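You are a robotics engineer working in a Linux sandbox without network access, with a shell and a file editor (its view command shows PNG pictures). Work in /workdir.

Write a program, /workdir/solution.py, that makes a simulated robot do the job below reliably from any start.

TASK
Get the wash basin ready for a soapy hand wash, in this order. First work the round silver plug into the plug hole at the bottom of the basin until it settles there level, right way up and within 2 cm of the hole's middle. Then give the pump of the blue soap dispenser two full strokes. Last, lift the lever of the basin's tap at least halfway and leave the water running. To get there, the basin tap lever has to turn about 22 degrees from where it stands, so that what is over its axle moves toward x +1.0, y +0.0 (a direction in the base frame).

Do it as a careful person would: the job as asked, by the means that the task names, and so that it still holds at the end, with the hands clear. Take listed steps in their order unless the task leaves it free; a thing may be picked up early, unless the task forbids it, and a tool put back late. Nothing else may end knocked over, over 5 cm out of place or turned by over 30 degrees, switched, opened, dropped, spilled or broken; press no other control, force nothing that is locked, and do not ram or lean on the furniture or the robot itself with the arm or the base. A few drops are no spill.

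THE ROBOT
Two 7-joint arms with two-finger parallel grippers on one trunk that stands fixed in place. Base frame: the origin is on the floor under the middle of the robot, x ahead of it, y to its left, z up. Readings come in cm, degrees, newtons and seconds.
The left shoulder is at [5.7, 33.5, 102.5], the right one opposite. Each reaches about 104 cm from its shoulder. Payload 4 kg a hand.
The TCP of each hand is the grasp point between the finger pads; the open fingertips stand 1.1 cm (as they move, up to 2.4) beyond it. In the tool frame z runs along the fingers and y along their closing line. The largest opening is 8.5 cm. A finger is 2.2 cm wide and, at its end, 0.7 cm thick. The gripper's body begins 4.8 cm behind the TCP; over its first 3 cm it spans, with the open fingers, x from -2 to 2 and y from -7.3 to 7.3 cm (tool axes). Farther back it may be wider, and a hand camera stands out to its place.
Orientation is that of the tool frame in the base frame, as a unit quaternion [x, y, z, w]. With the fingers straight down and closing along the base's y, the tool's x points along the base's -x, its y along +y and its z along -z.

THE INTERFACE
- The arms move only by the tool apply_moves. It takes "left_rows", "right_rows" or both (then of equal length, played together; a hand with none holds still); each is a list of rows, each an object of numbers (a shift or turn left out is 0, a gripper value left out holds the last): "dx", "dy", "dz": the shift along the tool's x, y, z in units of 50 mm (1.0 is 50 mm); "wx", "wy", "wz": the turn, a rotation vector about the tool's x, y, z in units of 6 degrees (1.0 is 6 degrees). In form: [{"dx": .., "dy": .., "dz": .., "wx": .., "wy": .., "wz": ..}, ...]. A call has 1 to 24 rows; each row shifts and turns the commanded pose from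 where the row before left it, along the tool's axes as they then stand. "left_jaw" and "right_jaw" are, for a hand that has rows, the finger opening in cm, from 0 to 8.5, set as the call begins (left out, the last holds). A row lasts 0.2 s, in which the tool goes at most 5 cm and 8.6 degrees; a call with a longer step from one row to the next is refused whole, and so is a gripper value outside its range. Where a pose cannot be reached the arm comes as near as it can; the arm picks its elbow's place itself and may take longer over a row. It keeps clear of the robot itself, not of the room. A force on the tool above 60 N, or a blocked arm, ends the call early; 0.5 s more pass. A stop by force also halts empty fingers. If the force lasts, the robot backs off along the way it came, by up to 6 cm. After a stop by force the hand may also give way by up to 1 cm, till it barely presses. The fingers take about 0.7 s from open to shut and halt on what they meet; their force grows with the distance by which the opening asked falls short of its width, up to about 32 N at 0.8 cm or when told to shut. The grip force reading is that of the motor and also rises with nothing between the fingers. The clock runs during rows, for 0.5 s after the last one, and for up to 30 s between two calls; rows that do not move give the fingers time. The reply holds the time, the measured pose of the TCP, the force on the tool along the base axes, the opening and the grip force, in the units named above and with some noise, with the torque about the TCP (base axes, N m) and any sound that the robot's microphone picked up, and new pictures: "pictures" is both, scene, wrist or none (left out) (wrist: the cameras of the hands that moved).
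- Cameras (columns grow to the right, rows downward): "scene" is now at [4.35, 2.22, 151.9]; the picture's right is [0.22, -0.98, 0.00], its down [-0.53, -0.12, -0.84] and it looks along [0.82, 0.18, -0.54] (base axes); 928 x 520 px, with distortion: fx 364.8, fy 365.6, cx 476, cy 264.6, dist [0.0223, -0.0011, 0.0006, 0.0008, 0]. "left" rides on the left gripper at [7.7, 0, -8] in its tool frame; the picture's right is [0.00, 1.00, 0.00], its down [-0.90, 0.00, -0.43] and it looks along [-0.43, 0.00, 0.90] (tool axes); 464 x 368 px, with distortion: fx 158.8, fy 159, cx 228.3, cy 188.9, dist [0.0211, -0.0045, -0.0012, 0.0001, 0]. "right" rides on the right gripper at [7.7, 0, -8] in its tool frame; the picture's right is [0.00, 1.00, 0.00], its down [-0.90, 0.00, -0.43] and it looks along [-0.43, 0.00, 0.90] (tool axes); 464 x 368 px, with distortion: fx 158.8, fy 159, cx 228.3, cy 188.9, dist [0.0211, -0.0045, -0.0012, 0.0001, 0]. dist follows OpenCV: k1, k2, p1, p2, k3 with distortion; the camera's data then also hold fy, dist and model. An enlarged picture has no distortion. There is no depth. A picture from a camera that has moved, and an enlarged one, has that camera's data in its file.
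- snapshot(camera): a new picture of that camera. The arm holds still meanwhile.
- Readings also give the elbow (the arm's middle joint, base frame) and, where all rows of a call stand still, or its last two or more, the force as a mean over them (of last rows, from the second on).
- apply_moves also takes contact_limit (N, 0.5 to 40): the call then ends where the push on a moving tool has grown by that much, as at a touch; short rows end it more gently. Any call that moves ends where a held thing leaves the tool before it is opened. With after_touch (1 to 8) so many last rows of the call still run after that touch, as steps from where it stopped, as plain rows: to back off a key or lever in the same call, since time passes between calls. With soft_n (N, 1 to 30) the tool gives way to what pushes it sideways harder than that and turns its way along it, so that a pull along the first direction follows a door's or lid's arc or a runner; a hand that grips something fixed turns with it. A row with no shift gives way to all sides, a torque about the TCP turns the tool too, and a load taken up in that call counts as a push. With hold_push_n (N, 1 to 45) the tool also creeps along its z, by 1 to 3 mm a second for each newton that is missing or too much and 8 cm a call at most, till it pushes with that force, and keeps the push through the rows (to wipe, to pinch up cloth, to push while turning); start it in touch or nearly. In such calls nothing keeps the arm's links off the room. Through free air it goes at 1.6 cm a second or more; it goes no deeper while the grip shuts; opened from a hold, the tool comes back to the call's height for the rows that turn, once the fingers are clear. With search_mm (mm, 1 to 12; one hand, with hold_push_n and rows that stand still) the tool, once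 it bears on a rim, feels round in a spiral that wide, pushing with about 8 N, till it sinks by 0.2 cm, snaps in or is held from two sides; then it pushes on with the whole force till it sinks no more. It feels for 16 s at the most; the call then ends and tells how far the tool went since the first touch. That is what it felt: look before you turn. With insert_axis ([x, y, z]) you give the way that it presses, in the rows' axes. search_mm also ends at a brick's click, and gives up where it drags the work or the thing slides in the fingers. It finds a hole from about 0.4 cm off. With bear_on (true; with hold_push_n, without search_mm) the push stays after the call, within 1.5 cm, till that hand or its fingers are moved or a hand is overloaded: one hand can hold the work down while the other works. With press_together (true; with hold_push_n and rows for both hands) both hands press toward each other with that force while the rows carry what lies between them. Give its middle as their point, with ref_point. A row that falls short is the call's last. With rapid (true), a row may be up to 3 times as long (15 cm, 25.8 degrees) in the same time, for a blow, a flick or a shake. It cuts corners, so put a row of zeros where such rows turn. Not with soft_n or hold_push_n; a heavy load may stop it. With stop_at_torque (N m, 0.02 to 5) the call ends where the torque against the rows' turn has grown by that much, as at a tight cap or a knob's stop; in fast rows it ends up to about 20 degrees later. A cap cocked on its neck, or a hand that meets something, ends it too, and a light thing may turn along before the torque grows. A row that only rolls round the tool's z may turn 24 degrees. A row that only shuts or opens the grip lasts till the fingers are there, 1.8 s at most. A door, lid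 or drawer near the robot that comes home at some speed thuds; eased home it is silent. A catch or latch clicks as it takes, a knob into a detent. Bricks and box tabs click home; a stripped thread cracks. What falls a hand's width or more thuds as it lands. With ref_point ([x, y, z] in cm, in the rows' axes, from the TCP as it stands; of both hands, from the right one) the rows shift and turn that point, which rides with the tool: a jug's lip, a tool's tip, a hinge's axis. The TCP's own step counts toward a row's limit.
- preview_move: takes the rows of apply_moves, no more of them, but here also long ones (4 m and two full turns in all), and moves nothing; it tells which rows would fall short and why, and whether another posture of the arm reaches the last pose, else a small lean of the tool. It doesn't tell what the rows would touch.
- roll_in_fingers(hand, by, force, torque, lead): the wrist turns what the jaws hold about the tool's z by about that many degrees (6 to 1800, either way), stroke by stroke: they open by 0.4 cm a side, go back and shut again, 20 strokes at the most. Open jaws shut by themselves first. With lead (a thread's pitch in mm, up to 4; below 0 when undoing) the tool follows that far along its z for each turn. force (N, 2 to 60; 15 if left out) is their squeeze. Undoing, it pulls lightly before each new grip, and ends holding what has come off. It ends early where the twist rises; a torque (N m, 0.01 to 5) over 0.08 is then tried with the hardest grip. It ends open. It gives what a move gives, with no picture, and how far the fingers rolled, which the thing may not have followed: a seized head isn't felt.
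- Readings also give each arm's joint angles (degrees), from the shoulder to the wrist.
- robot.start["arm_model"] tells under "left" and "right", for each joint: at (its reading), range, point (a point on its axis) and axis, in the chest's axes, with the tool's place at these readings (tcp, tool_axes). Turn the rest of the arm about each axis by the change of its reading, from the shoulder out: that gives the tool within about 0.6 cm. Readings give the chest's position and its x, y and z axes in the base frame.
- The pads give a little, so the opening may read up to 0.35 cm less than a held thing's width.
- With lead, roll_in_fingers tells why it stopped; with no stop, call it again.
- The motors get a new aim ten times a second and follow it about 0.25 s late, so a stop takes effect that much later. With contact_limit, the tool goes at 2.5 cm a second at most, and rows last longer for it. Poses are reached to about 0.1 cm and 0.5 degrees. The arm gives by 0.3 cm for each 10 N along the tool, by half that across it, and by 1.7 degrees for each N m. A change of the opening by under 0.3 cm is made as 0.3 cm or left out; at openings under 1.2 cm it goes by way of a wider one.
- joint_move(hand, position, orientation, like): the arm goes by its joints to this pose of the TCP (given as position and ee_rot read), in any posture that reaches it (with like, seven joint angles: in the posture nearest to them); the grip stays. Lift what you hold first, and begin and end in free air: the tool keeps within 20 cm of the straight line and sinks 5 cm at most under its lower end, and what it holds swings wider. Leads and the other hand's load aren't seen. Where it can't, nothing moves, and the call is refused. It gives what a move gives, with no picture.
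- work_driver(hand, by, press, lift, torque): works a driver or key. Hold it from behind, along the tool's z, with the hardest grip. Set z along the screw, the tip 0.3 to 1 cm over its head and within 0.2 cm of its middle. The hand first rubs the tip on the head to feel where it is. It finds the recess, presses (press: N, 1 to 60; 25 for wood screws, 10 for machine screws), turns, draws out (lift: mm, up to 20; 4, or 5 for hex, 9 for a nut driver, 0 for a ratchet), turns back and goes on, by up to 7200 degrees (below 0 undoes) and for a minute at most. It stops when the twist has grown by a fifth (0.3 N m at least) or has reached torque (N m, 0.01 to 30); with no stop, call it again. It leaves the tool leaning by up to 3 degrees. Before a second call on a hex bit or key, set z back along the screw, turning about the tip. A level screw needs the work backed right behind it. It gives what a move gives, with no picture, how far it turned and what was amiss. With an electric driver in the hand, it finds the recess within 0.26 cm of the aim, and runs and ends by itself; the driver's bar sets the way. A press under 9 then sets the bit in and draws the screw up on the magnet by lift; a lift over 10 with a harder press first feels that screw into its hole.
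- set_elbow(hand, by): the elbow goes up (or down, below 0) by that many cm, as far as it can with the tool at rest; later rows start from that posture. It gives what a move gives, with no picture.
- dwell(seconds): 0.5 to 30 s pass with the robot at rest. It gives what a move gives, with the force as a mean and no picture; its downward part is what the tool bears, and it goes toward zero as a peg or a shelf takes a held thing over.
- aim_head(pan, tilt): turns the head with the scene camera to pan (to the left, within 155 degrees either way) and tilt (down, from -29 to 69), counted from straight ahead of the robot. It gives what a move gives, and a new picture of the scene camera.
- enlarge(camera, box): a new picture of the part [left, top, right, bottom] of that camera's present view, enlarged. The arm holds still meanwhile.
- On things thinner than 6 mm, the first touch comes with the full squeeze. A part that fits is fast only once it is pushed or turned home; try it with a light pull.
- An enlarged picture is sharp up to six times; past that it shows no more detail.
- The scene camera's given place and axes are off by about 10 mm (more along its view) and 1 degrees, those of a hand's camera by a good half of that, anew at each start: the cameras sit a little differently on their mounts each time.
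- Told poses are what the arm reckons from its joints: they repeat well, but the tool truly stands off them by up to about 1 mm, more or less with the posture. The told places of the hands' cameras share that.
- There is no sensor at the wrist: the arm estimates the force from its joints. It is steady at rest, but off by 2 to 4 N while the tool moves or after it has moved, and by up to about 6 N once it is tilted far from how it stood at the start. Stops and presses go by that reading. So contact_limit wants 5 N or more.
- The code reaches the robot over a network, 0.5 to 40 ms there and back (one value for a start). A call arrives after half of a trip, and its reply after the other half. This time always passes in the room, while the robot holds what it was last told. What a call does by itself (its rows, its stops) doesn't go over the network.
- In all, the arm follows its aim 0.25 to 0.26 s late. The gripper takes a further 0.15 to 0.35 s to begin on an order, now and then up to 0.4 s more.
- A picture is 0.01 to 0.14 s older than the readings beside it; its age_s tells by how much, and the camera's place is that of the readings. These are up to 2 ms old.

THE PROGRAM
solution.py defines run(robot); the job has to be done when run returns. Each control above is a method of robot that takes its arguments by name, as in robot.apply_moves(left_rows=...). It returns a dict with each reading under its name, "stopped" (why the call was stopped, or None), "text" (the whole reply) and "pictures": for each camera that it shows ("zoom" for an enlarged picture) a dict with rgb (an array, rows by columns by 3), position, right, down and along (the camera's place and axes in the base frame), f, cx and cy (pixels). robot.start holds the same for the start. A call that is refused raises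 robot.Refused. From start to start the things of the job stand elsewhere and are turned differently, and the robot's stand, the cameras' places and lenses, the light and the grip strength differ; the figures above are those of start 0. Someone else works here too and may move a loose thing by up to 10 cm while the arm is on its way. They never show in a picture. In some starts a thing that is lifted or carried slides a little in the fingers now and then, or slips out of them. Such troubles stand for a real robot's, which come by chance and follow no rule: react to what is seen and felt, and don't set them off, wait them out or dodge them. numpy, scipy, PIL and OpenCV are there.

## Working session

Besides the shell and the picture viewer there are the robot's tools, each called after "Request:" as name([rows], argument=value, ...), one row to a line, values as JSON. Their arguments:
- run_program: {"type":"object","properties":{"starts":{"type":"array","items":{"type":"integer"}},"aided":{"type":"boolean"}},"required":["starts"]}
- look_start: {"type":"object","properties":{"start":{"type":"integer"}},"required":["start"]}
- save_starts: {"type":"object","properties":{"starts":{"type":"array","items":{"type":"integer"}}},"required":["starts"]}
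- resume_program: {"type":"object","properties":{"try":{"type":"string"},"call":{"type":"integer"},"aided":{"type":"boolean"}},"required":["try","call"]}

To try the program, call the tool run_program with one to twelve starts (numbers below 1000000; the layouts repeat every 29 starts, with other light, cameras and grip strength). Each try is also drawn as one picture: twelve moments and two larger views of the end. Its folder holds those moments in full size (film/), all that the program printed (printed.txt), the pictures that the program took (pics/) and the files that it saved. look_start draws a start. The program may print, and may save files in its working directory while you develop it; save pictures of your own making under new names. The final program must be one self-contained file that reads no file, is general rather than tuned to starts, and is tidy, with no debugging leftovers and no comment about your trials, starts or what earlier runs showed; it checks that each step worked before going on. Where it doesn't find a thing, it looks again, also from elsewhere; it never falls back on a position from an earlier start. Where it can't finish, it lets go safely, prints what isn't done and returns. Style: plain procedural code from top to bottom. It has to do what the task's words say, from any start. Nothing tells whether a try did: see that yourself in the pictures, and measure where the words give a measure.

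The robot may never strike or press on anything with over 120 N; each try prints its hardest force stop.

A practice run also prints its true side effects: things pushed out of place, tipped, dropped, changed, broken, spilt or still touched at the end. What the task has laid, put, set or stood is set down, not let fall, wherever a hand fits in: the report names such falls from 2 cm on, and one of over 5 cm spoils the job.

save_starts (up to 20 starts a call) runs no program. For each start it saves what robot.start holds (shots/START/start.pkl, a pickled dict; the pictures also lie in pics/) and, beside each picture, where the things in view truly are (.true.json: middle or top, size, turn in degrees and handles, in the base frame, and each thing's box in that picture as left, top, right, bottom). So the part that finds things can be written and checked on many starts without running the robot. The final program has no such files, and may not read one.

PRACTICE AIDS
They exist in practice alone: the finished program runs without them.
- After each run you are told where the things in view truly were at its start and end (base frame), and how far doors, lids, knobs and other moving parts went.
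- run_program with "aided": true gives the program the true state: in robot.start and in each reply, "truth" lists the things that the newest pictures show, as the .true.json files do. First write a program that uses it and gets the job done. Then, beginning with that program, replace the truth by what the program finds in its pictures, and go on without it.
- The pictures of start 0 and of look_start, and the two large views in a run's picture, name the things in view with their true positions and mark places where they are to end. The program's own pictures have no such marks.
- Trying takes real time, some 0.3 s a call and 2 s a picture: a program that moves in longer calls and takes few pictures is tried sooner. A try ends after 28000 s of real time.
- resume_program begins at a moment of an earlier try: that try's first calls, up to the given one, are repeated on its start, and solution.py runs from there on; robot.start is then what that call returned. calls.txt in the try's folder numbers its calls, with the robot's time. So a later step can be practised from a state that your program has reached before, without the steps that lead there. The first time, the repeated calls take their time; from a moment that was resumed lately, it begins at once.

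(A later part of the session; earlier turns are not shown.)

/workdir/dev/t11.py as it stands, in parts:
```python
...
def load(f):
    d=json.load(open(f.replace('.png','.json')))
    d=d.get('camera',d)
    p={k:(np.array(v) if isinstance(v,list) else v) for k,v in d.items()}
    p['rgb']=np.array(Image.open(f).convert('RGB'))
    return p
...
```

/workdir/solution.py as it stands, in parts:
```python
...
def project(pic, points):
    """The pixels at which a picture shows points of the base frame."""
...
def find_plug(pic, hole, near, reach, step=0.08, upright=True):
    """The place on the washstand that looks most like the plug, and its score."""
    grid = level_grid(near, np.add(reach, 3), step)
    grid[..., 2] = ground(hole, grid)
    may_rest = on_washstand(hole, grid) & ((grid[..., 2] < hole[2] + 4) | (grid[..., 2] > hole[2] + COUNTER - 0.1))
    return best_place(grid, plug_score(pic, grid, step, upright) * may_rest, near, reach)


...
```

Request:
run_program(starts=[49298,22448,36410,46076,28892,39632,20300,25670,32114,41780,43928,34262])

```text
start 49298: the program ran to its end; ended at 159 s after 113 calls; force stops 0; side effects: none; picture: runs/042_start49298/film.png
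truly, at the start (base frame, cm): basin plug middle [101.2, 35.4, 89.0], turned 177.0 degrees; soap dispenser pump middle [98.9, -21.1, 105.7], slid to -0.0 (shut 0.0, open 1.4); basin tap lever middle [91.6, -0.5, 95.7], turned to -0.0 degrees (shut 0.0, open 28.0)
truly, at the end (base frame, cm): basin plug middle [77.1, 0.5, 75.6], turned 152.0 degrees; soap dispenser pump middle [98.9, -21.2, 105.7], slid to -0.0 (shut 0.0, open 1.4); basin tap lever middle [92.1, -0.5, 96.4], turned to 24.5 degrees (shut 0.0, open 28.0)
truly, parts that move: soap dispenser pump slides from 0 (shut) to 14 (open) mm: -0 at the start, -0 to -0 on the way, -0 at the end; basin tap lever turns from 0 (shut) to 28 (open) degrees: -0 at the start, -0 to 24.5 on the way, 24.5 at the end; vanity centre door turns from 0 (shut) to 88 (open) degrees: 0 at the start, 0 to 0 on the way, 0 at the end; vanity second door turns from 0 (shut) to 88 (open) degrees: 0 at the start, 0 to 0 on the way, 0 at the end; vanity fourth door turns from 0 (shut) to 88 (open) degrees: 0 at the start, 0 to 0 on the way, 0 at the end; vanity first door turns from 0 (shut) to 88 (open) degrees: 0 at the start, 0 to 0 on the way, 0 at the end; shower gel flip cap turns from 0 (shut) to 130 (open) degrees: -0 at the start, -0 to -0 on the way, -0 at the end; shampoo flip cap turns from 0 (shut) to 130 (open) degrees: -0 at the start, -0 to -0 on the way, -0 at the end
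The plug is seated.
Soap stroke 1: the fingertips went down 1.7 cm.
Soap stroke 2: the fingertips went down 1.8 cm.
The tap lever stands at about 24 degrees.
The basin is ready.

start 22448: the program ran to its end; ended at 148 s after 99 calls; force stops 0; side effects: none; picture: runs/042_start22448/film.png
truly, at the start (base frame, cm): basin plug middle [98.2, 34.9, 89.0], turned -43.0 degrees; soap dispenser pump middle [98.9, -30.4, 105.7], slid to -0.0 (shut 0.0, open 1.4); basin tap lever middle [91.6, -10.5, 95.7], turned to -0.0 degrees (shut 0.0, open 28.0)
truly, at the end (base frame, cm): basin plug middle [77.5, -9.6, 75.5], turned -74.0 degrees; soap dispenser pump middle [98.9, -30.5, 105.7], slid to -0.0 (shut 0.0, open 1.4); basin tap lever middle [92.1, -10.5, 96.4], turned to 24.7 degrees (shut 0.0, open 28.0)
truly, parts that move: soap dispenser pump slides from 0 (shut) to 14 (open) mm: -0 at the start, -0 to -0 on the way, -0 at the end; basin tap lever turns from 0 (shut) to 28 (open) degrees: -0 at the start, -0 to 24.7 on the way, 24.7 at the end; vanity centre door turns from 0 (shut) to 88 (open) degrees: 0 at the start, 0 to 0 on the way, 0 at the end; vanity second door turns from 0 (shut) to 88 (open) degrees: 0 at the start, 0 to 0 on the way, 0 at the end; vanity fourth door turns from 0 (shut) to 88 (open) degrees: 0 at the start, 0 to 0 on the way, 0 at the end; vanity first door turns from 0 (shut) to 88 (open) degrees: 0 at the start, 0 to 0 on the way, 0 at the end; shower gel flip cap turns from 0 (shut) to 130 (open) degrees: -0 at the start, -0 to -0 on the way, -0 at the end; shampoo flip cap turns from 0 (shut) to 130 (open) degrees: -0 at the start, -0 to -0 on the way, -0 at the end
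The plug is seated.
Soap stroke 1: the fingertips went down 1.6 cm.
Soap stroke 2: the fingertips went down 1.6 cm.
The tap lever stands at about 24 degrees.
The basin is ready.

start 36410: the program ran to its end; ended at 139 s after 94 calls; force stops 0; side effects: none; picture: runs/042_start36410/film.png
truly, at the start (base frame, cm): basin plug middle [85.4, -2.4, 89.0], turned -121.0 degrees; soap dispenser pump middle [83.9, -61.5, 105.7], slid to -0.0 (shut 0.0, open 1.4); basin tap lever middle [76.6, -45.5, 95.7], turned to -0.0 degrees (shut 0.0, open 28.0)
truly, at the end (base frame, cm): soap dispenser pump middle [83.9, -61.5, 105.7], slid to -0.0 (shut 0.0, open 1.4); basin tap lever middle [77.2, -45.5, 96.4], turned to 25.8 degrees (shut 0.0, open 28.0)
truly, parts that move: soap dispenser pump slides from 0 (shut) to 14 (open) mm: -0 at the start, -0 to -0 on the way, -0 at the end; basin tap lever turns from 0 (shut) to 28 (open) degrees: -0 at the start, -0 to 25.8 on the way, 25.8 at the end; vanity centre door turns from 0 (shut) to 88 (open) degrees: 0 at the start, 0 to 0 on the way, 0 at the end; vanity second door turns from 0 (shut) to 88 (open) degrees: 0 at the start, 0 to 0 on the way, 0 at the end; vanity first door turns from 0 (shut) to 88 (open) degrees: 0 at the start, 0 to 0 on the way, 0 at the end; shampoo flip cap turns from 0 (shut) to 130 (open) degrees: -0 at the start, -0 to -0 on the way, -0 at the end; shower gel flip cap turns from 0 (shut) to 130 (open) degrees: -0 at the start, -0 to -0 on the way, -0 at the end
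The plug is seated.
Soap stroke 1: the fingertips went down 1.6 cm.
Soap stroke 2: the fingertips went down 1.6 cm.
The tap lever stands at about 28 degrees.
The basin is ready.

start 46076: the program ran to its end; ended at 144 s after 99 calls; force stops 0; side effects: none; picture: runs/042_start46076/film.png
truly, at the start (base frame, cm): basin plug middle [84.3, -1.7, 89.0], turned 107.0 degrees; soap dispenser pump middle [83.9, -58.8, 105.7], slid to -0.0 (shut 0.0, open 1.4); basin tap lever middle [76.6, -45.5, 95.7], turned to -0.0 degrees (shut 0.0, open 28.0)
truly, at the end (base frame, cm): soap dispenser pump middle [84.0, -58.8, 105.7], slid to -0.0 (shut 0.0, open 1.4); basin tap lever middle [77.2, -45.5, 96.4], turned to 26.1 degrees (shut 0.0, open 28.0)
truly, parts that move: soap dispenser pump slides from 0 (shut) to 14 (open) mm: -0 at the start, -0 to -0 on the way, -0 at the end; basin tap lever turns from 0 (shut) to 28 (open) degrees: -0 at the start, -0 to 26.1 on the way, 26.1 at the end; vanity centre door turns from 0 (shut) to 88 (open) degrees: 0 at the start, 0 to 0 on the way, 0 at the end; vanity second door turns from 0 (shut) to 88 (open) degrees: 0 at the start, 0 to 0 on the way, 0 at the end; vanity first door turns from 0 (shut) to 88 (open) degrees: 0 at the start, 0 to 0 on the way, 0 at the end; shampoo flip cap turns from 0 (shut) to 130 (open) degrees: -0 at the start, -0 to -0 on the way, -0 at the end; shower gel flip cap turns from 0 (shut) to 130 (open) degrees: -0 at the start, -0 to -0 on the way, -0 at the end
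The plug is seated.
Soap stroke 1: the fingertips went down 1.6 cm.
Soap stroke 2: the fingertips went down 1.7 cm.
The tap lever stands at about 28 degrees.
The basin is ready.

start 28892: the program ran to its end; ended at 159 s after 103 calls; force stops 0; side effects: none; picture: runs/042_start28892/film.png
truly, at the start (base frame, cm): basin plug middle [81.4, 47.4, 89.0], turned 143.0 degrees; soap dispenser pump middle [98.9, -9.5, 105.7], slid to -0.0 (shut 0.0, open 1.4); basin tap lever middle [91.6, 4.5, 95.7], turned to -0.0 degrees (shut 0.0, open 28.0)
truly, at the end (base frame, cm): soap dispenser pump middle [99.0, -9.6, 105.7], slid to -0.0 (shut 0.0, open 1.4); basin tap lever middle [92.2, 4.5, 96.5], turned to 27.6 degrees (shut 0.0, open 28.0)
truly, parts that move: soap dispenser pump slides from 0 (shut) to 14 (open) mm: -0 at the start, -0 to -0 on the way, -0 at the end; basin tap lever turns from 0 (shut) to 28 (open) degrees: -0 at the start, -0 to 27.6 on the way, 27.6 at the end; vanity centre door turns from 0 (shut) to 88 (open) degrees: 0 at the start, 0 to 0 on the way, 0 at the end; vanity second door turns from 0 (shut) to 88 (open) degrees: 0 at the start, 0 to 0 on the way, 0 at the end; vanity fourth door turns from 0 (shut) to 88 (open) degrees: 0 at the start, 0 to 0 on the way, 0 at the end; vanity first door turns from 0 (shut) to 88 (open) degrees: 0 at the start, 0 to 0 on the way, 0 at the end; shower gel flip cap turns from 0 (shut) to 130 (open) degrees: -0 at the start, -0 to -0 on the way, -0 at the end; shampoo flip cap turns from 0 (shut) to 130 (open) degrees: -0 at the start, -0 to -0 on the way, -0 at the end
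The plug is seated.
Soap stroke 1: the fingertips went down 1.6 cm.
Soap stroke 2: the fingertips went down 1.6 cm.
The tap lever stands at about 28 degrees.
The basin is ready.

start 39632: the program ran to its end; ended at 154 s after 100 calls; force stops 0; side effects: none; picture: runs/042_start39632/film.png
truly, at the start (base frame, cm): basin plug middle [69.9, 49.4, 89.0], turned 163.0 degrees; soap dispenser pump middle [98.9, -9.5, 105.7], slid to -0.0 (shut 0.0, open 1.4); basin tap lever middle [91.6, 4.5, 95.7], turned to -0.0 degrees (shut 0.0, open 28.0)
truly, at the end (base frame, cm): soap dispenser pump middle [99.0, -9.5, 105.7], slid to -0.0 (shut 0.0, open 1.4); basin tap lever middle [92.2, 4.5, 96.4], turned to 25.2 degrees (shut 0.0, open 28.0)
truly, parts that move: soap dispenser pump slides from 0 (shut) to 14 (open) mm: -0 at the start, -0 to -0 on the way, -0 at the end; basin tap lever turns from 0 (shut) to 28 (open) degrees: -0 at the start, -0 to 25.2 on the way, 25.2 at the end; vanity centre door turns from 0 (shut) to 88 (open) degrees: 0 at the start, 0 to 0 on the way, 0 at the end; vanity second door turns from 0 (shut) to 88 (open) degrees: 0 at the start, 0 to 0 on the way, 0 at the end; vanity fourth door turns from 0 (shut) to 88 (open) degrees: 0 at the start, 0 to 0 on the way, 0 at the end; vanity first door turns from 0 (shut) to 88 (open) degrees: 0 at the start, 0 to 0 on the way, 0 at the end; shower gel flip cap turns from 0 (shut) to 130 (open) degrees: -0 at the start, -0 to -0 on the way, -0 at the end; shampoo flip cap turns from 0 (shut) to 130 (open) degrees: -0 at the start, -0 to -0 on the way, -0 at the end
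The plug is seated.
Soap stroke 1: the fingertips went down 1.6 cm.
Soap stroke 2: the fingertips went down 1.7 cm.
The tap lever stands at about 24 degrees.
The basin is ready.

start 20300: the program ran to its end; ended at 146 s after 98 calls; force stops 0; side effects: none; picture: runs/042_start20300/film.png
truly, at the start (base frame, cm): basin plug middle [86.3, 30.1, 89.0], turned 100.0 degrees; soap dispenser pump middle [98.9, -21.1, 105.7], slid to -0.0 (shut 0.0, open 1.4); basin tap lever middle [91.6, -0.5, 95.7], turned to -0.0 degrees (shut 0.0, open 28.0)
truly, at the end (base frame, cm): basin plug middle [77.3, 0.4, 75.5], turned 76.0 degrees; soap dispenser pump middle [98.9, -21.1, 105.7], slid to -0.0 (shut 0.0, open 1.4); basin tap lever middle [92.2, -0.5, 96.4], turned to 25.9 degrees (shut 0.0, open 28.0)
truly, parts that move: soap dispenser pump slides from 0 (shut) to 14 (open) mm: -0 at the start, -0 to -0 on the way, -0 at the end; basin tap lever turns from 0 (shut) to 28 (open) degrees: -0 at the start, -0 to 25.9 on the way, 25.9 at the end; vanity centre door turns from 0 (shut) to 88 (open) degrees: 0 at the start, 0 to 0 on the way, 0 at the end; vanity second door turns from 0 (shut) to 88 (open) degrees: 0 at the start, 0 to 0 on the way, 0 at the end; vanity fourth door turns from 0 (shut) to 88 (open) degrees: 0 at the start, 0 to 0 on the way, 0 at the end; vanity first door turns from 0 (shut) to 88 (open) degrees: 0 at the start, 0 to 0 on the way, 0 at the end; shower gel flip cap turns from 0 (shut) to 130 (open) degrees: -0 at the start, -0 to -0 on the way, -0 at the end; shampoo flip cap turns from 0 (shut) to 130 (open) degrees: -0 at the start, -0 to -0 on the way, -0 at the end
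The plug is seated.
Soap stroke 1: the fingertips went down 1.7 cm.
Soap stroke 2: the fingertips went down 1.7 cm.
The tap lever stands at about 28 degrees.
The basin is ready.

start 25670: the program ran to its end; ended at 144 s after 98 calls; force stops 0; side effects: none; picture: runs/042_start25670/film.png
truly, at the start (base frame, cm): basin plug middle [85.3, 39.9, 89.0], turned 133.0 degrees; soap dispenser pump middle [98.9, -19.4, 105.7], slid to -0.0 (shut 0.0, open 1.4); basin tap lever middle [91.6, -5.5, 95.7], turned to -0.0 degrees (shut 0.0, open 28.0)
truly, at the end (base frame, cm): basin plug middle [77.1, -4.6, 75.5], turned 105.0 degrees; soap dispenser pump middle [98.9, -19.5, 105.7], slid to -0.0 (shut 0.0, open 1.4); basin tap lever middle [92.2, -5.5, 96.5], turned to 26.7 degrees (shut 0.0, open 28.0)
truly, parts that move: soap dispenser pump slides from 0 (shut) to 14 (open) mm: -0 at the start, -0 to -0 on the way, -0 at the end; basin tap lever turns from 0 (shut) to 28 (open) degrees: -0 at the start, -0 to 26.7 on the way, 26.7 at the end; vanity centre door turns from 0 (shut) to 88 (open) degrees: 0 at the start, 0 to 0 on the way, 0 at the end; vanity second door turns from 0 (shut) to 88 (open) degrees: 0 at the start, 0 to 0 on the way, 0 at the end; vanity fourth door turns from 0 (shut) to 88 (open) degrees: 0 at the start, 0 to 0 on the way, 0 at the end; vanity first door turns from 0 (shut) to 88 (open) degrees: 0 at the start, 0 to 0 on the way, 0 at the end; shower gel flip cap turns from 0 (shut) to 130 (open) degrees: -0 at the start, -0 to -0 on the way, -0 at the end; shampoo flip cap turns from 0 (shut) to 130 (open) degrees: -0 at the start, -0 to -0 on the way, -0 at the end
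The plug is seated.
Soap stroke 1: the fingertips went down 1.6 cm.
Soap stroke 2: the fingertips went down 1.6 cm.
The tap lever stands at about 28 degrees.
The basin is ready.

start 32114: the program ran to its end; ended at 145 s after 98 calls; force stops 0; side effects: none; picture: runs/042_start32114/film.png
truly, at the start (base frame, cm): basin plug middle [71.6, 36.6, 89.0], turned 6.0 degrees; soap dispenser pump middle [97.3, -17.7, 105.7], slid to -0.0 (shut 0.0, open 1.4); basin tap lever middle [91.6, -0.5, 95.7], turned to -0.0 degrees (shut 0.0, open 28.0)
truly, at the end (base frame, cm): basin plug middle [77.4, 0.3, 75.5], turned -18.0 degrees; soap dispenser pump middle [97.3, -17.8, 105.7], slid to -0.0 (shut 0.0, open 1.4); basin tap lever middle [92.2, -0.5, 96.4], turned to 25.9 degrees (shut 0.0, open 28.0)
truly, parts that move: soap dispenser pump slides from 0 (shut) to 14 (open) mm: -0 at the start, -0 to -0 on the way, -0 at the end; basin tap lever turns from 0 (shut) to 28 (open) degrees: -0 at the start, -0 to 25.9 on the way, 25.9 at the end; vanity centre door turns from 0 (shut) to 88 (open) degrees: 0 at the start, 0 to 0 on the way, 0 at the end; vanity second door turns from 0 (shut) to 88 (open) degrees: 0 at the start, 0 to 0 on the way, 0 at the end; vanity fourth door turns from 0 (shut) to 88 (open) degrees: 0 at the start, 0 to 0 on the way, 0 at the end; vanity first door turns from 0 (shut) to 88 (open) degrees: 0 at the start, 0 to 0 on the way, 0 at the end; shower gel flip cap turns from 0 (shut) to 130 (open) degrees: -0 at the start, -0 to -0 on the way, -0 at the end; shampoo flip cap turns from 0 (shut) to 130 (open) degrees: -0 at the start, -0 to -0 on the way, -0 at the end
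The plug is seated.
Soap stroke 1: the fingertips went down 1.6 cm.
Soap stroke 2: the fingertips went down 1.6 cm.
The tap lever stands at about 24 degrees.
The basin is ready.

start 41780: the program ran to its end; ended at 146 s after 98 calls; force stops 0; side effects: none; picture: runs/042_start41780/film.png
truly, at the start (base frame, cm): basin plug middle [75.1, 36.1, 89.0], turned -20.0 degrees; soap dispenser pump middle [98.9, -19.7, 105.7], slid to -0.0 (shut 0.0, open 1.4); basin tap lever middle [91.6, -0.5, 95.7], turned to -0.0 degrees (shut 0.0, open 28.0)
truly, at the end (base frame, cm): basin plug middle [77.2, 0.4, 75.5], turned -44.0 degrees; soap dispenser pump middle [99.0, -19.8, 105.7], slid to -0.0 (shut 0.0, open 1.4); basin tap lever middle [92.2, -0.5, 96.5], turned to 27.3 degrees (shut 0.0, open 28.0)
truly, parts that move: soap dispenser pump slides from 0 (shut) to 14 (open) mm: -0 at the start, -0 to -0 on the way, -0 at the end; basin tap lever turns from 0 (shut) to 28 (open) degrees: -0 at the start, -0 to 27.3 on the way, 27.3 at the end; vanity centre door turns from 0 (shut) to 88 (open) degrees: 0 at the start, 0 to 0 on the way, 0 at the end; vanity second door turns from 0 (shut) to 88 (open) degrees: 0 at the start, 0 to 0 on the way, 0 at the end; vanity fourth door turns from 0 (shut) to 88 (open) degrees: 0 at the start, 0 to 0 on the way, 0 at the end; vanity first door turns from 0 (shut) to 88 (open) degrees: 0 at the start, 0 to 0 on the way, 0 at the end; shower gel flip cap turns from 0 (shut) to 130 (open) degrees: -0 at the start, -0 to -0 on the way, -0 at the end; shampoo flip cap turns from 0 (shut) to 130 (open) degrees: -0 at the start, -0 to -0 on the way, -0 at the end
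The plug is seated.
Soap stroke 1: the fingertips went down 1.6 cm.
Soap stroke 2: the fingertips went down 1.6 cm.
The tap lever stands at about 28 degrees.
The basin is ready.

start 43928: the program ran to its end; ended at 149 s after 104 calls; force stops 0; side effects: none; picture: runs/042_start43928/film.png
truly, at the start (base frame, cm): basin plug middle [92.2, 30.0, 89.0], turned -5.0 degrees; soap dispenser pump middle [98.9, -19.5, 105.7], slid to -0.0 (shut 0.0, open 1.4); basin tap lever middle [91.6, -5.5, 95.7], turned to -0.0 degrees (shut 0.0, open 28.0)
truly, at the end (base frame, cm): basin plug middle [77.3, -4.5, 75.5], turned -80.0 degrees; soap dispenser pump middle [98.9, -19.6, 105.7], slid to -0.0 (shut 0.0, open 1.4); basin tap lever middle [92.2, -5.5, 96.4], turned to 26.3 degrees (shut 0.0, open 28.0)
truly, parts that move: soap dispenser pump slides from 0 (shut) to 14 (open) mm: -0 at the start, -0 to -0 on the way, -0 at the end; basin tap lever turns from 0 (shut) to 28 (open) degrees: -0 at the start, -0 to 26.3 on the way, 26.3 at the end; vanity centre door turns from 0 (shut) to 88 (open) degrees: 0 at the start, 0 to 0 on the way, 0 at the end; vanity second door turns from 0 (shut) to 88 (open) degrees: 0 at the start, 0 to 0 on the way, 0 at the end; vanity fourth door turns from 0 (shut) to 88 (open) degrees: 0 at the start, 0 to 0 on the way, 0 at the end; vanity first door turns from 0 (shut) to 88 (open) degrees: 0 at the start, 0 to 0 on the way, 0 at the end; shower gel flip cap turns from 0 (shut) to 130 (open) degrees: -0 at the start, -0 to -0 on the way, -0 at the end; shampoo flip cap turns from 0 (shut) to 130 (open) degrees: -0 at the start, -0 to -0 on the way, -0 at the end
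The plug is seated.
Soap stroke 1: the fingertips went down 1.6 cm.
Soap stroke 2: the fingertips went down 1.6 cm.
The tap lever stands at about 24 degrees.
The basin is ready.

start 34262: the program ran to its end; ended at 158 s after 106 calls; force stops 0; side effects: none; picture: runs/042_start34262/film.png
truly, at the start (base frame, cm): basin plug middle [82.4, 42.3, 89.0], turned 86.0 degrees; soap dispenser pump middle [98.9, -10.4, 105.7], slid to -0.0 (shut 0.0, open 1.4); basin tap lever middle [91.6, 4.5, 95.7], turned to -0.0 degrees (shut 0.0, open 28.0)
truly, at the end (base frame, cm): soap dispenser pump middle [99.0, -10.4, 105.7], slid to -0.0 (shut 0.0, open 1.4); basin tap lever middle [92.2, 4.5, 96.5], turned to 27.6 degrees (shut 0.0, open 28.0)
truly, parts that move: soap dispenser pump slides from 0 (shut) to 14 (open) mm: -0 at the start, -0 to -0 on the way, -0 at the end; basin tap lever turns from 0 (shut) to 28 (open) degrees: -0 at the start, -0 to 27.6 on the way, 27.6 at the end; vanity centre door turns from 0 (shut) to 88 (open) degrees: 0 at the start, 0 to 0 on the way, 0 at the end; vanity second door turns from 0 (shut) to 88 (open) degrees: 0 at the start, 0 to 0 on the way, 0 at the end; vanity fourth door turns from 0 (shut) to 88 (open) degrees: 0 at the start, 0 to 0 on the way, 0 at the end; vanity first door turns from 0 (shut) to 88 (open) degrees: 0 at the start, 0 to 0 on the way, 0 at the end; shower gel flip cap turns from 0 (shut) to 130 (open) degrees: -0 at the start, -0 to -0 on the way, -0 at the end; shampoo flip cap turns from 0 (shut) to 130 (open) degrees: -0 at the start, -0 to -0 on the way, -0 at the end
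The plug is seated.
Soap stroke 1: the fingertips went down 1.6 cm.
Soap stroke 2: the fingertips went down 1.7 cm.
The tap lever stands at about 28 degrees.
The basin is ready.
```

```bash
cd /workdir && for s in 36410 46076 28892 39632 34262; do echo == $s; ls runs/042_start$s runs/042_start$s/pics | tr '\n' ' ' | sed 's/[0-9]*_[a-z]*\.json //g'; echo; done; cat runs/042_start36410/calls.txt | cut -c1-110 | sed -n 20,60p
```

```text
== 36410
runs/042_start36410: calls.txt film film.png pics printed.txt solution.py  runs/042_start36410/pics: 000_left.png 000_right.png 000_scene.png 005_scene.png 006_zoom.png 009_right.png 010_zoom.png 013_right.png 014_zoom.png 023_right.png 024_zoom.png 026_right.png 027_zoom.png 030_right.png 031_zoom.png 042_right.png 049_right.png 057_right.png 062_right.png 064_right.png 065_zoom.png 068_right.png 069_zoom.png 071_right.png 072_zoom.png 081_right.png 082_zoom.png 084_right.png 085_zoom.png 088_right.png 089_zoom.png 098_right.png 110_right.png 
== 46076
runs/042_start46076: calls.txt film film.png pics printed.txt solution.py  runs/042_start46076/pics: 000_left.png 000_right.png 000_scene.png 005_scene.png 006_zoom.png 009_right.png 010_zoom.png 013_right.png 014_zoom.png 023_right.png 024_zoom.png 026_right.png 027_zoom.png 029_right.png 030_zoom.png 033_right.png 034_zoom.png 037_right.png 038_zoom.png 048_right.png 055_right.png 063_right.png 068_right.png 071_right.png 072_zoom.png 074_right.png 075_zoom.png 077_right.png 078_zoom.png 087_right.png 088_zoom.png 090_right.png 091_zoom.png 094_right.png 095_zoom.png 104_right.png 116_right.png 
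== 28892
runs/042_start28892: calls.txt film film.png pics printed.txt solution.py  runs/042_start28892/pics: 000_left.png 000_right.png 000_scene.png 005_scene.png 006_zoom.png 010_left.png 011_zoom.png 013_left.png 014_zoom.png 023_left.png 024_zoom.png 026_left.png 027_zoom.png 029_left.png 030_zoom.png 034_left.png 035_zoom.png 044_left.png 051_left.png 059_left.png 066_right.png 067_zoom.png 070_right.png 073_right.png 074_zoom.png 076_right.png 077_zoom.png 079_right.png 080_zoom.png 089_right.png 090_zoom.png 092_right.png 093_zoom.png 096_right.png 097_zoom.png 109_left.png 121_left.png 
== 39632
runs/042_start39632: calls.txt film film.png pics printed.txt solution.py  runs/042_start39632/pics: 000_left.png 000_right.png 000_scene.png 005_scene.png 006_zoom.png 009_left.png 010_zoom.png 013_left.png 014_zoom.png 023_left.png 024_zoom.png 026_left.png 027_zoom.png 030_left.png 031_zoom.png 041_left.png 048_left.png 056_left.png 062_right.png 063_zoom.png 067_right.png 070_right.png 071_zoom.png 073_right.png 074_zoom.png 076_right.png 077_zoom.png 086_right.png 087_zoom.png 089_right.png 090_zoom.png 093_right.png 094_zoom.png 106_left.png 118_left.png 
== 34262
runs/042_start34262: calls.txt film film.png pics printed.txt solution.py  runs/042_start34262/pics: 000_left.png 000_right.png 000_scene.png 005_scene.png 006_zoom.png 010_left.png 011_zoom.png 013_left.png 014_zoom.png 023_left.png 024_zoom.png 026_left.png 027_zoom.png 029_left.png 030_zoom.png 033_left.png 034_zoom.png 037_left.png 038_zoom.png 048_left.png 055_left.png 063_left.png 069_right.png 070_zoom.png 074_right.png 076_right.png 077_zoom.png 080_right.png 081_zoom.png 083_right.png 084_zoom.png 093_right.png 094_zoom.png 096_right.png 097_zoom.png 100_right.png 101_zoom.png 113_left.png 125_left.png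 
20 38.1 s apply_moves
21 38.1 s snapshot
22 38.1 s enlarge
23 39.3 s apply_moves
24 41.4 s apply_moves
25 41.4 s snapshot
26 41.4 s enlarge
27 43.5 s apply_moves
28 45.2 s apply_moves
29 50.5 s apply_moves
30 51.2 s apply_moves
31 53.3 s apply_moves
32 55.2 s apply_moves
33 57.7 s apply_moves
34 57.7 s snapshot
35 58.9 s apply_moves
36 60.9 s apply_moves
37 63.0 s apply_moves
38 64.3 s apply_moves
39 65.4 s apply_moves
40 65.4 s snapshot
41 67.3 s apply_moves
42 68.4 s apply_moves
43 71.4 s apply_moves
44 72.5 s apply_moves
45 73.8 s apply_moves
46 73.8 s snapshot
47 77.9 s apply_moves
48 79.0 s apply_moves
49 82.0 s apply_moves
50 82.0 s snapshot
51 83.9 s apply_moves
52 83.9 s snapshot
53 83.9 s enlarge
54 85.4 s apply_moves
55 85.4 s snapshot
56 85.4 s enlarge
57 86.8 s apply_moves
58 86.8 s snapshot
59 86.8 s enlarge
60 88.9 s apply_moves
```

View /workdir/runs/042_start28892/film.png

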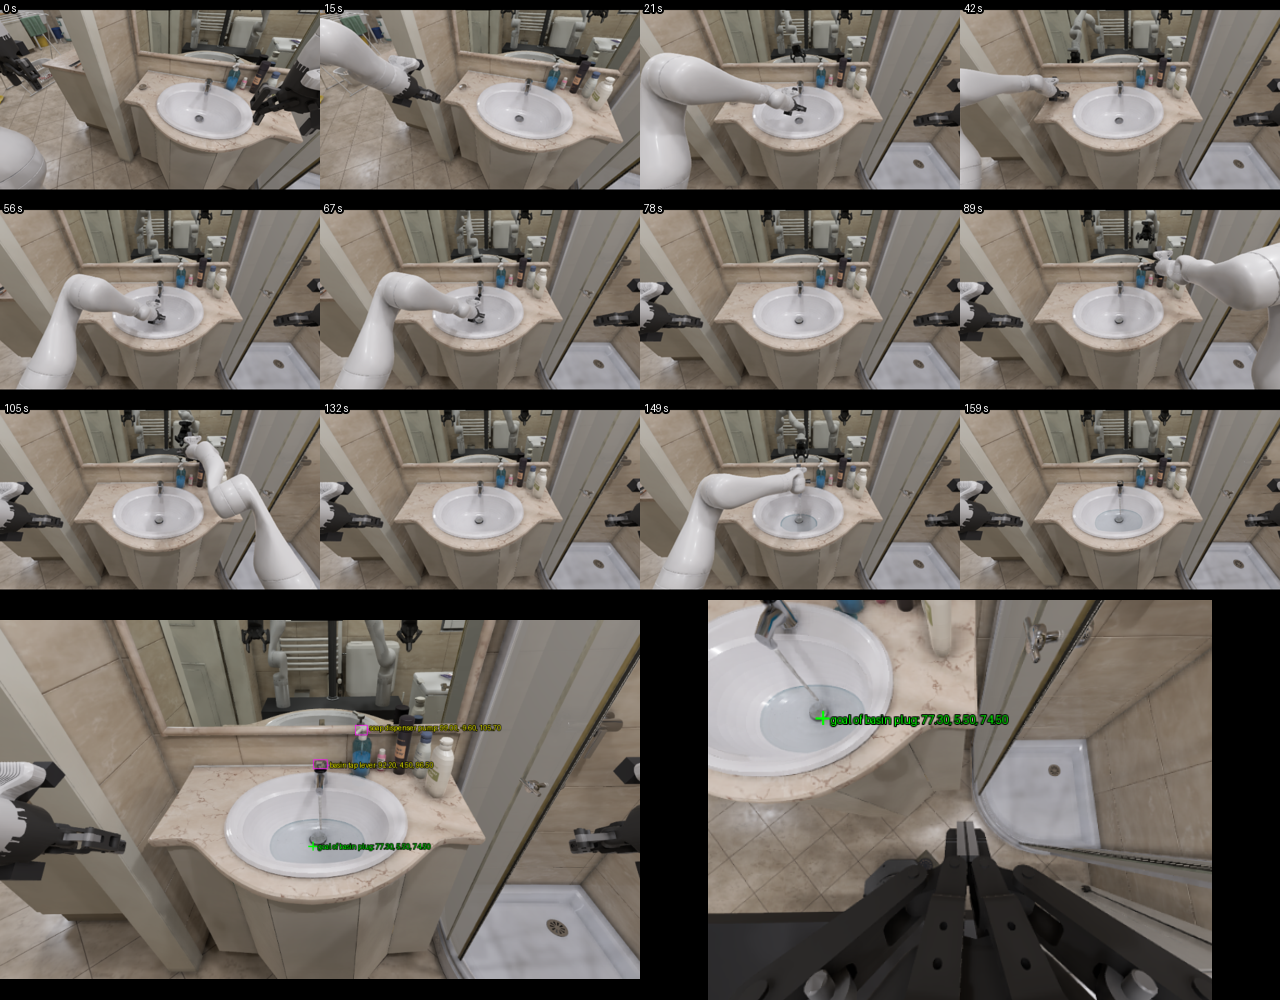

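```bash
cd /workdir && python - <<'E'
import cv2,numpy as np,json,glob,sys
sys.path.insert(0,'.')
import solution as S
items=[(36410,'057_right',(62.3,-44.5)),(46076,'063_right',(62.3,-44.5)),(28892,'059_left',(77.3,5.5)),(39632,'056_left',(77.3,5.5)),(34262,'063_left',(77.3,5.5))]
top=[];bot=[]
for s,n,h in items:
    im=cv2.imread(f'runs/042_start{s}/pics/{n}.png')
    j=json.load(open(f'runs/042_start{s}/pics/{n}.json'))
    pic=dict(j); pic={k:(np.array(v) if isinstance(v,list) else v) for k,v in j.items()}
    pic['rgb']=im[...,::-1]
    hole=np.array([*h,75.0])
    try:
        p,sc=S.find_plug(pic,hole,hole,6); print(s,np.round(p-hole,2),round(sc,2))
        c=S.project(pic,hole+S.UP).astype(int)
    except Exception as e:
        print(e,j.keys()); c=np.array([230,170])
    crop=cv2.resize(im[c[1]-60:c[1]+60,c[0]-60:c[0]+60],(300,300),interpolation=cv2.INTER_CUBIC)
    cv2.putText(crop,str(s),(5,20),0,0.7,(0,0,255),2); top.append(crop)
    f=cv2.imread(f'runs/042_start{s}/film.png')
    bot.append(cv2.resize(f[620:980,140:500] if h[1]>0 else f[620:980,140:640],(300,300)))
cv2.imwrite('dev/check_042.png',np.vstack([np.hstack(top),np.hstack(bot)]))
E
```

```text
36410 [-0.08 -0.16  0.  ] 0.95
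46076 [ 0.24 -0.08  0.  ] 0.98
28892 [ 0.72 -0.16  0.  ] 0.95
39632 [-0.08  0.64  0.  ] 1.04
34262 [0.64 0.4  0.  ] 0.89
```

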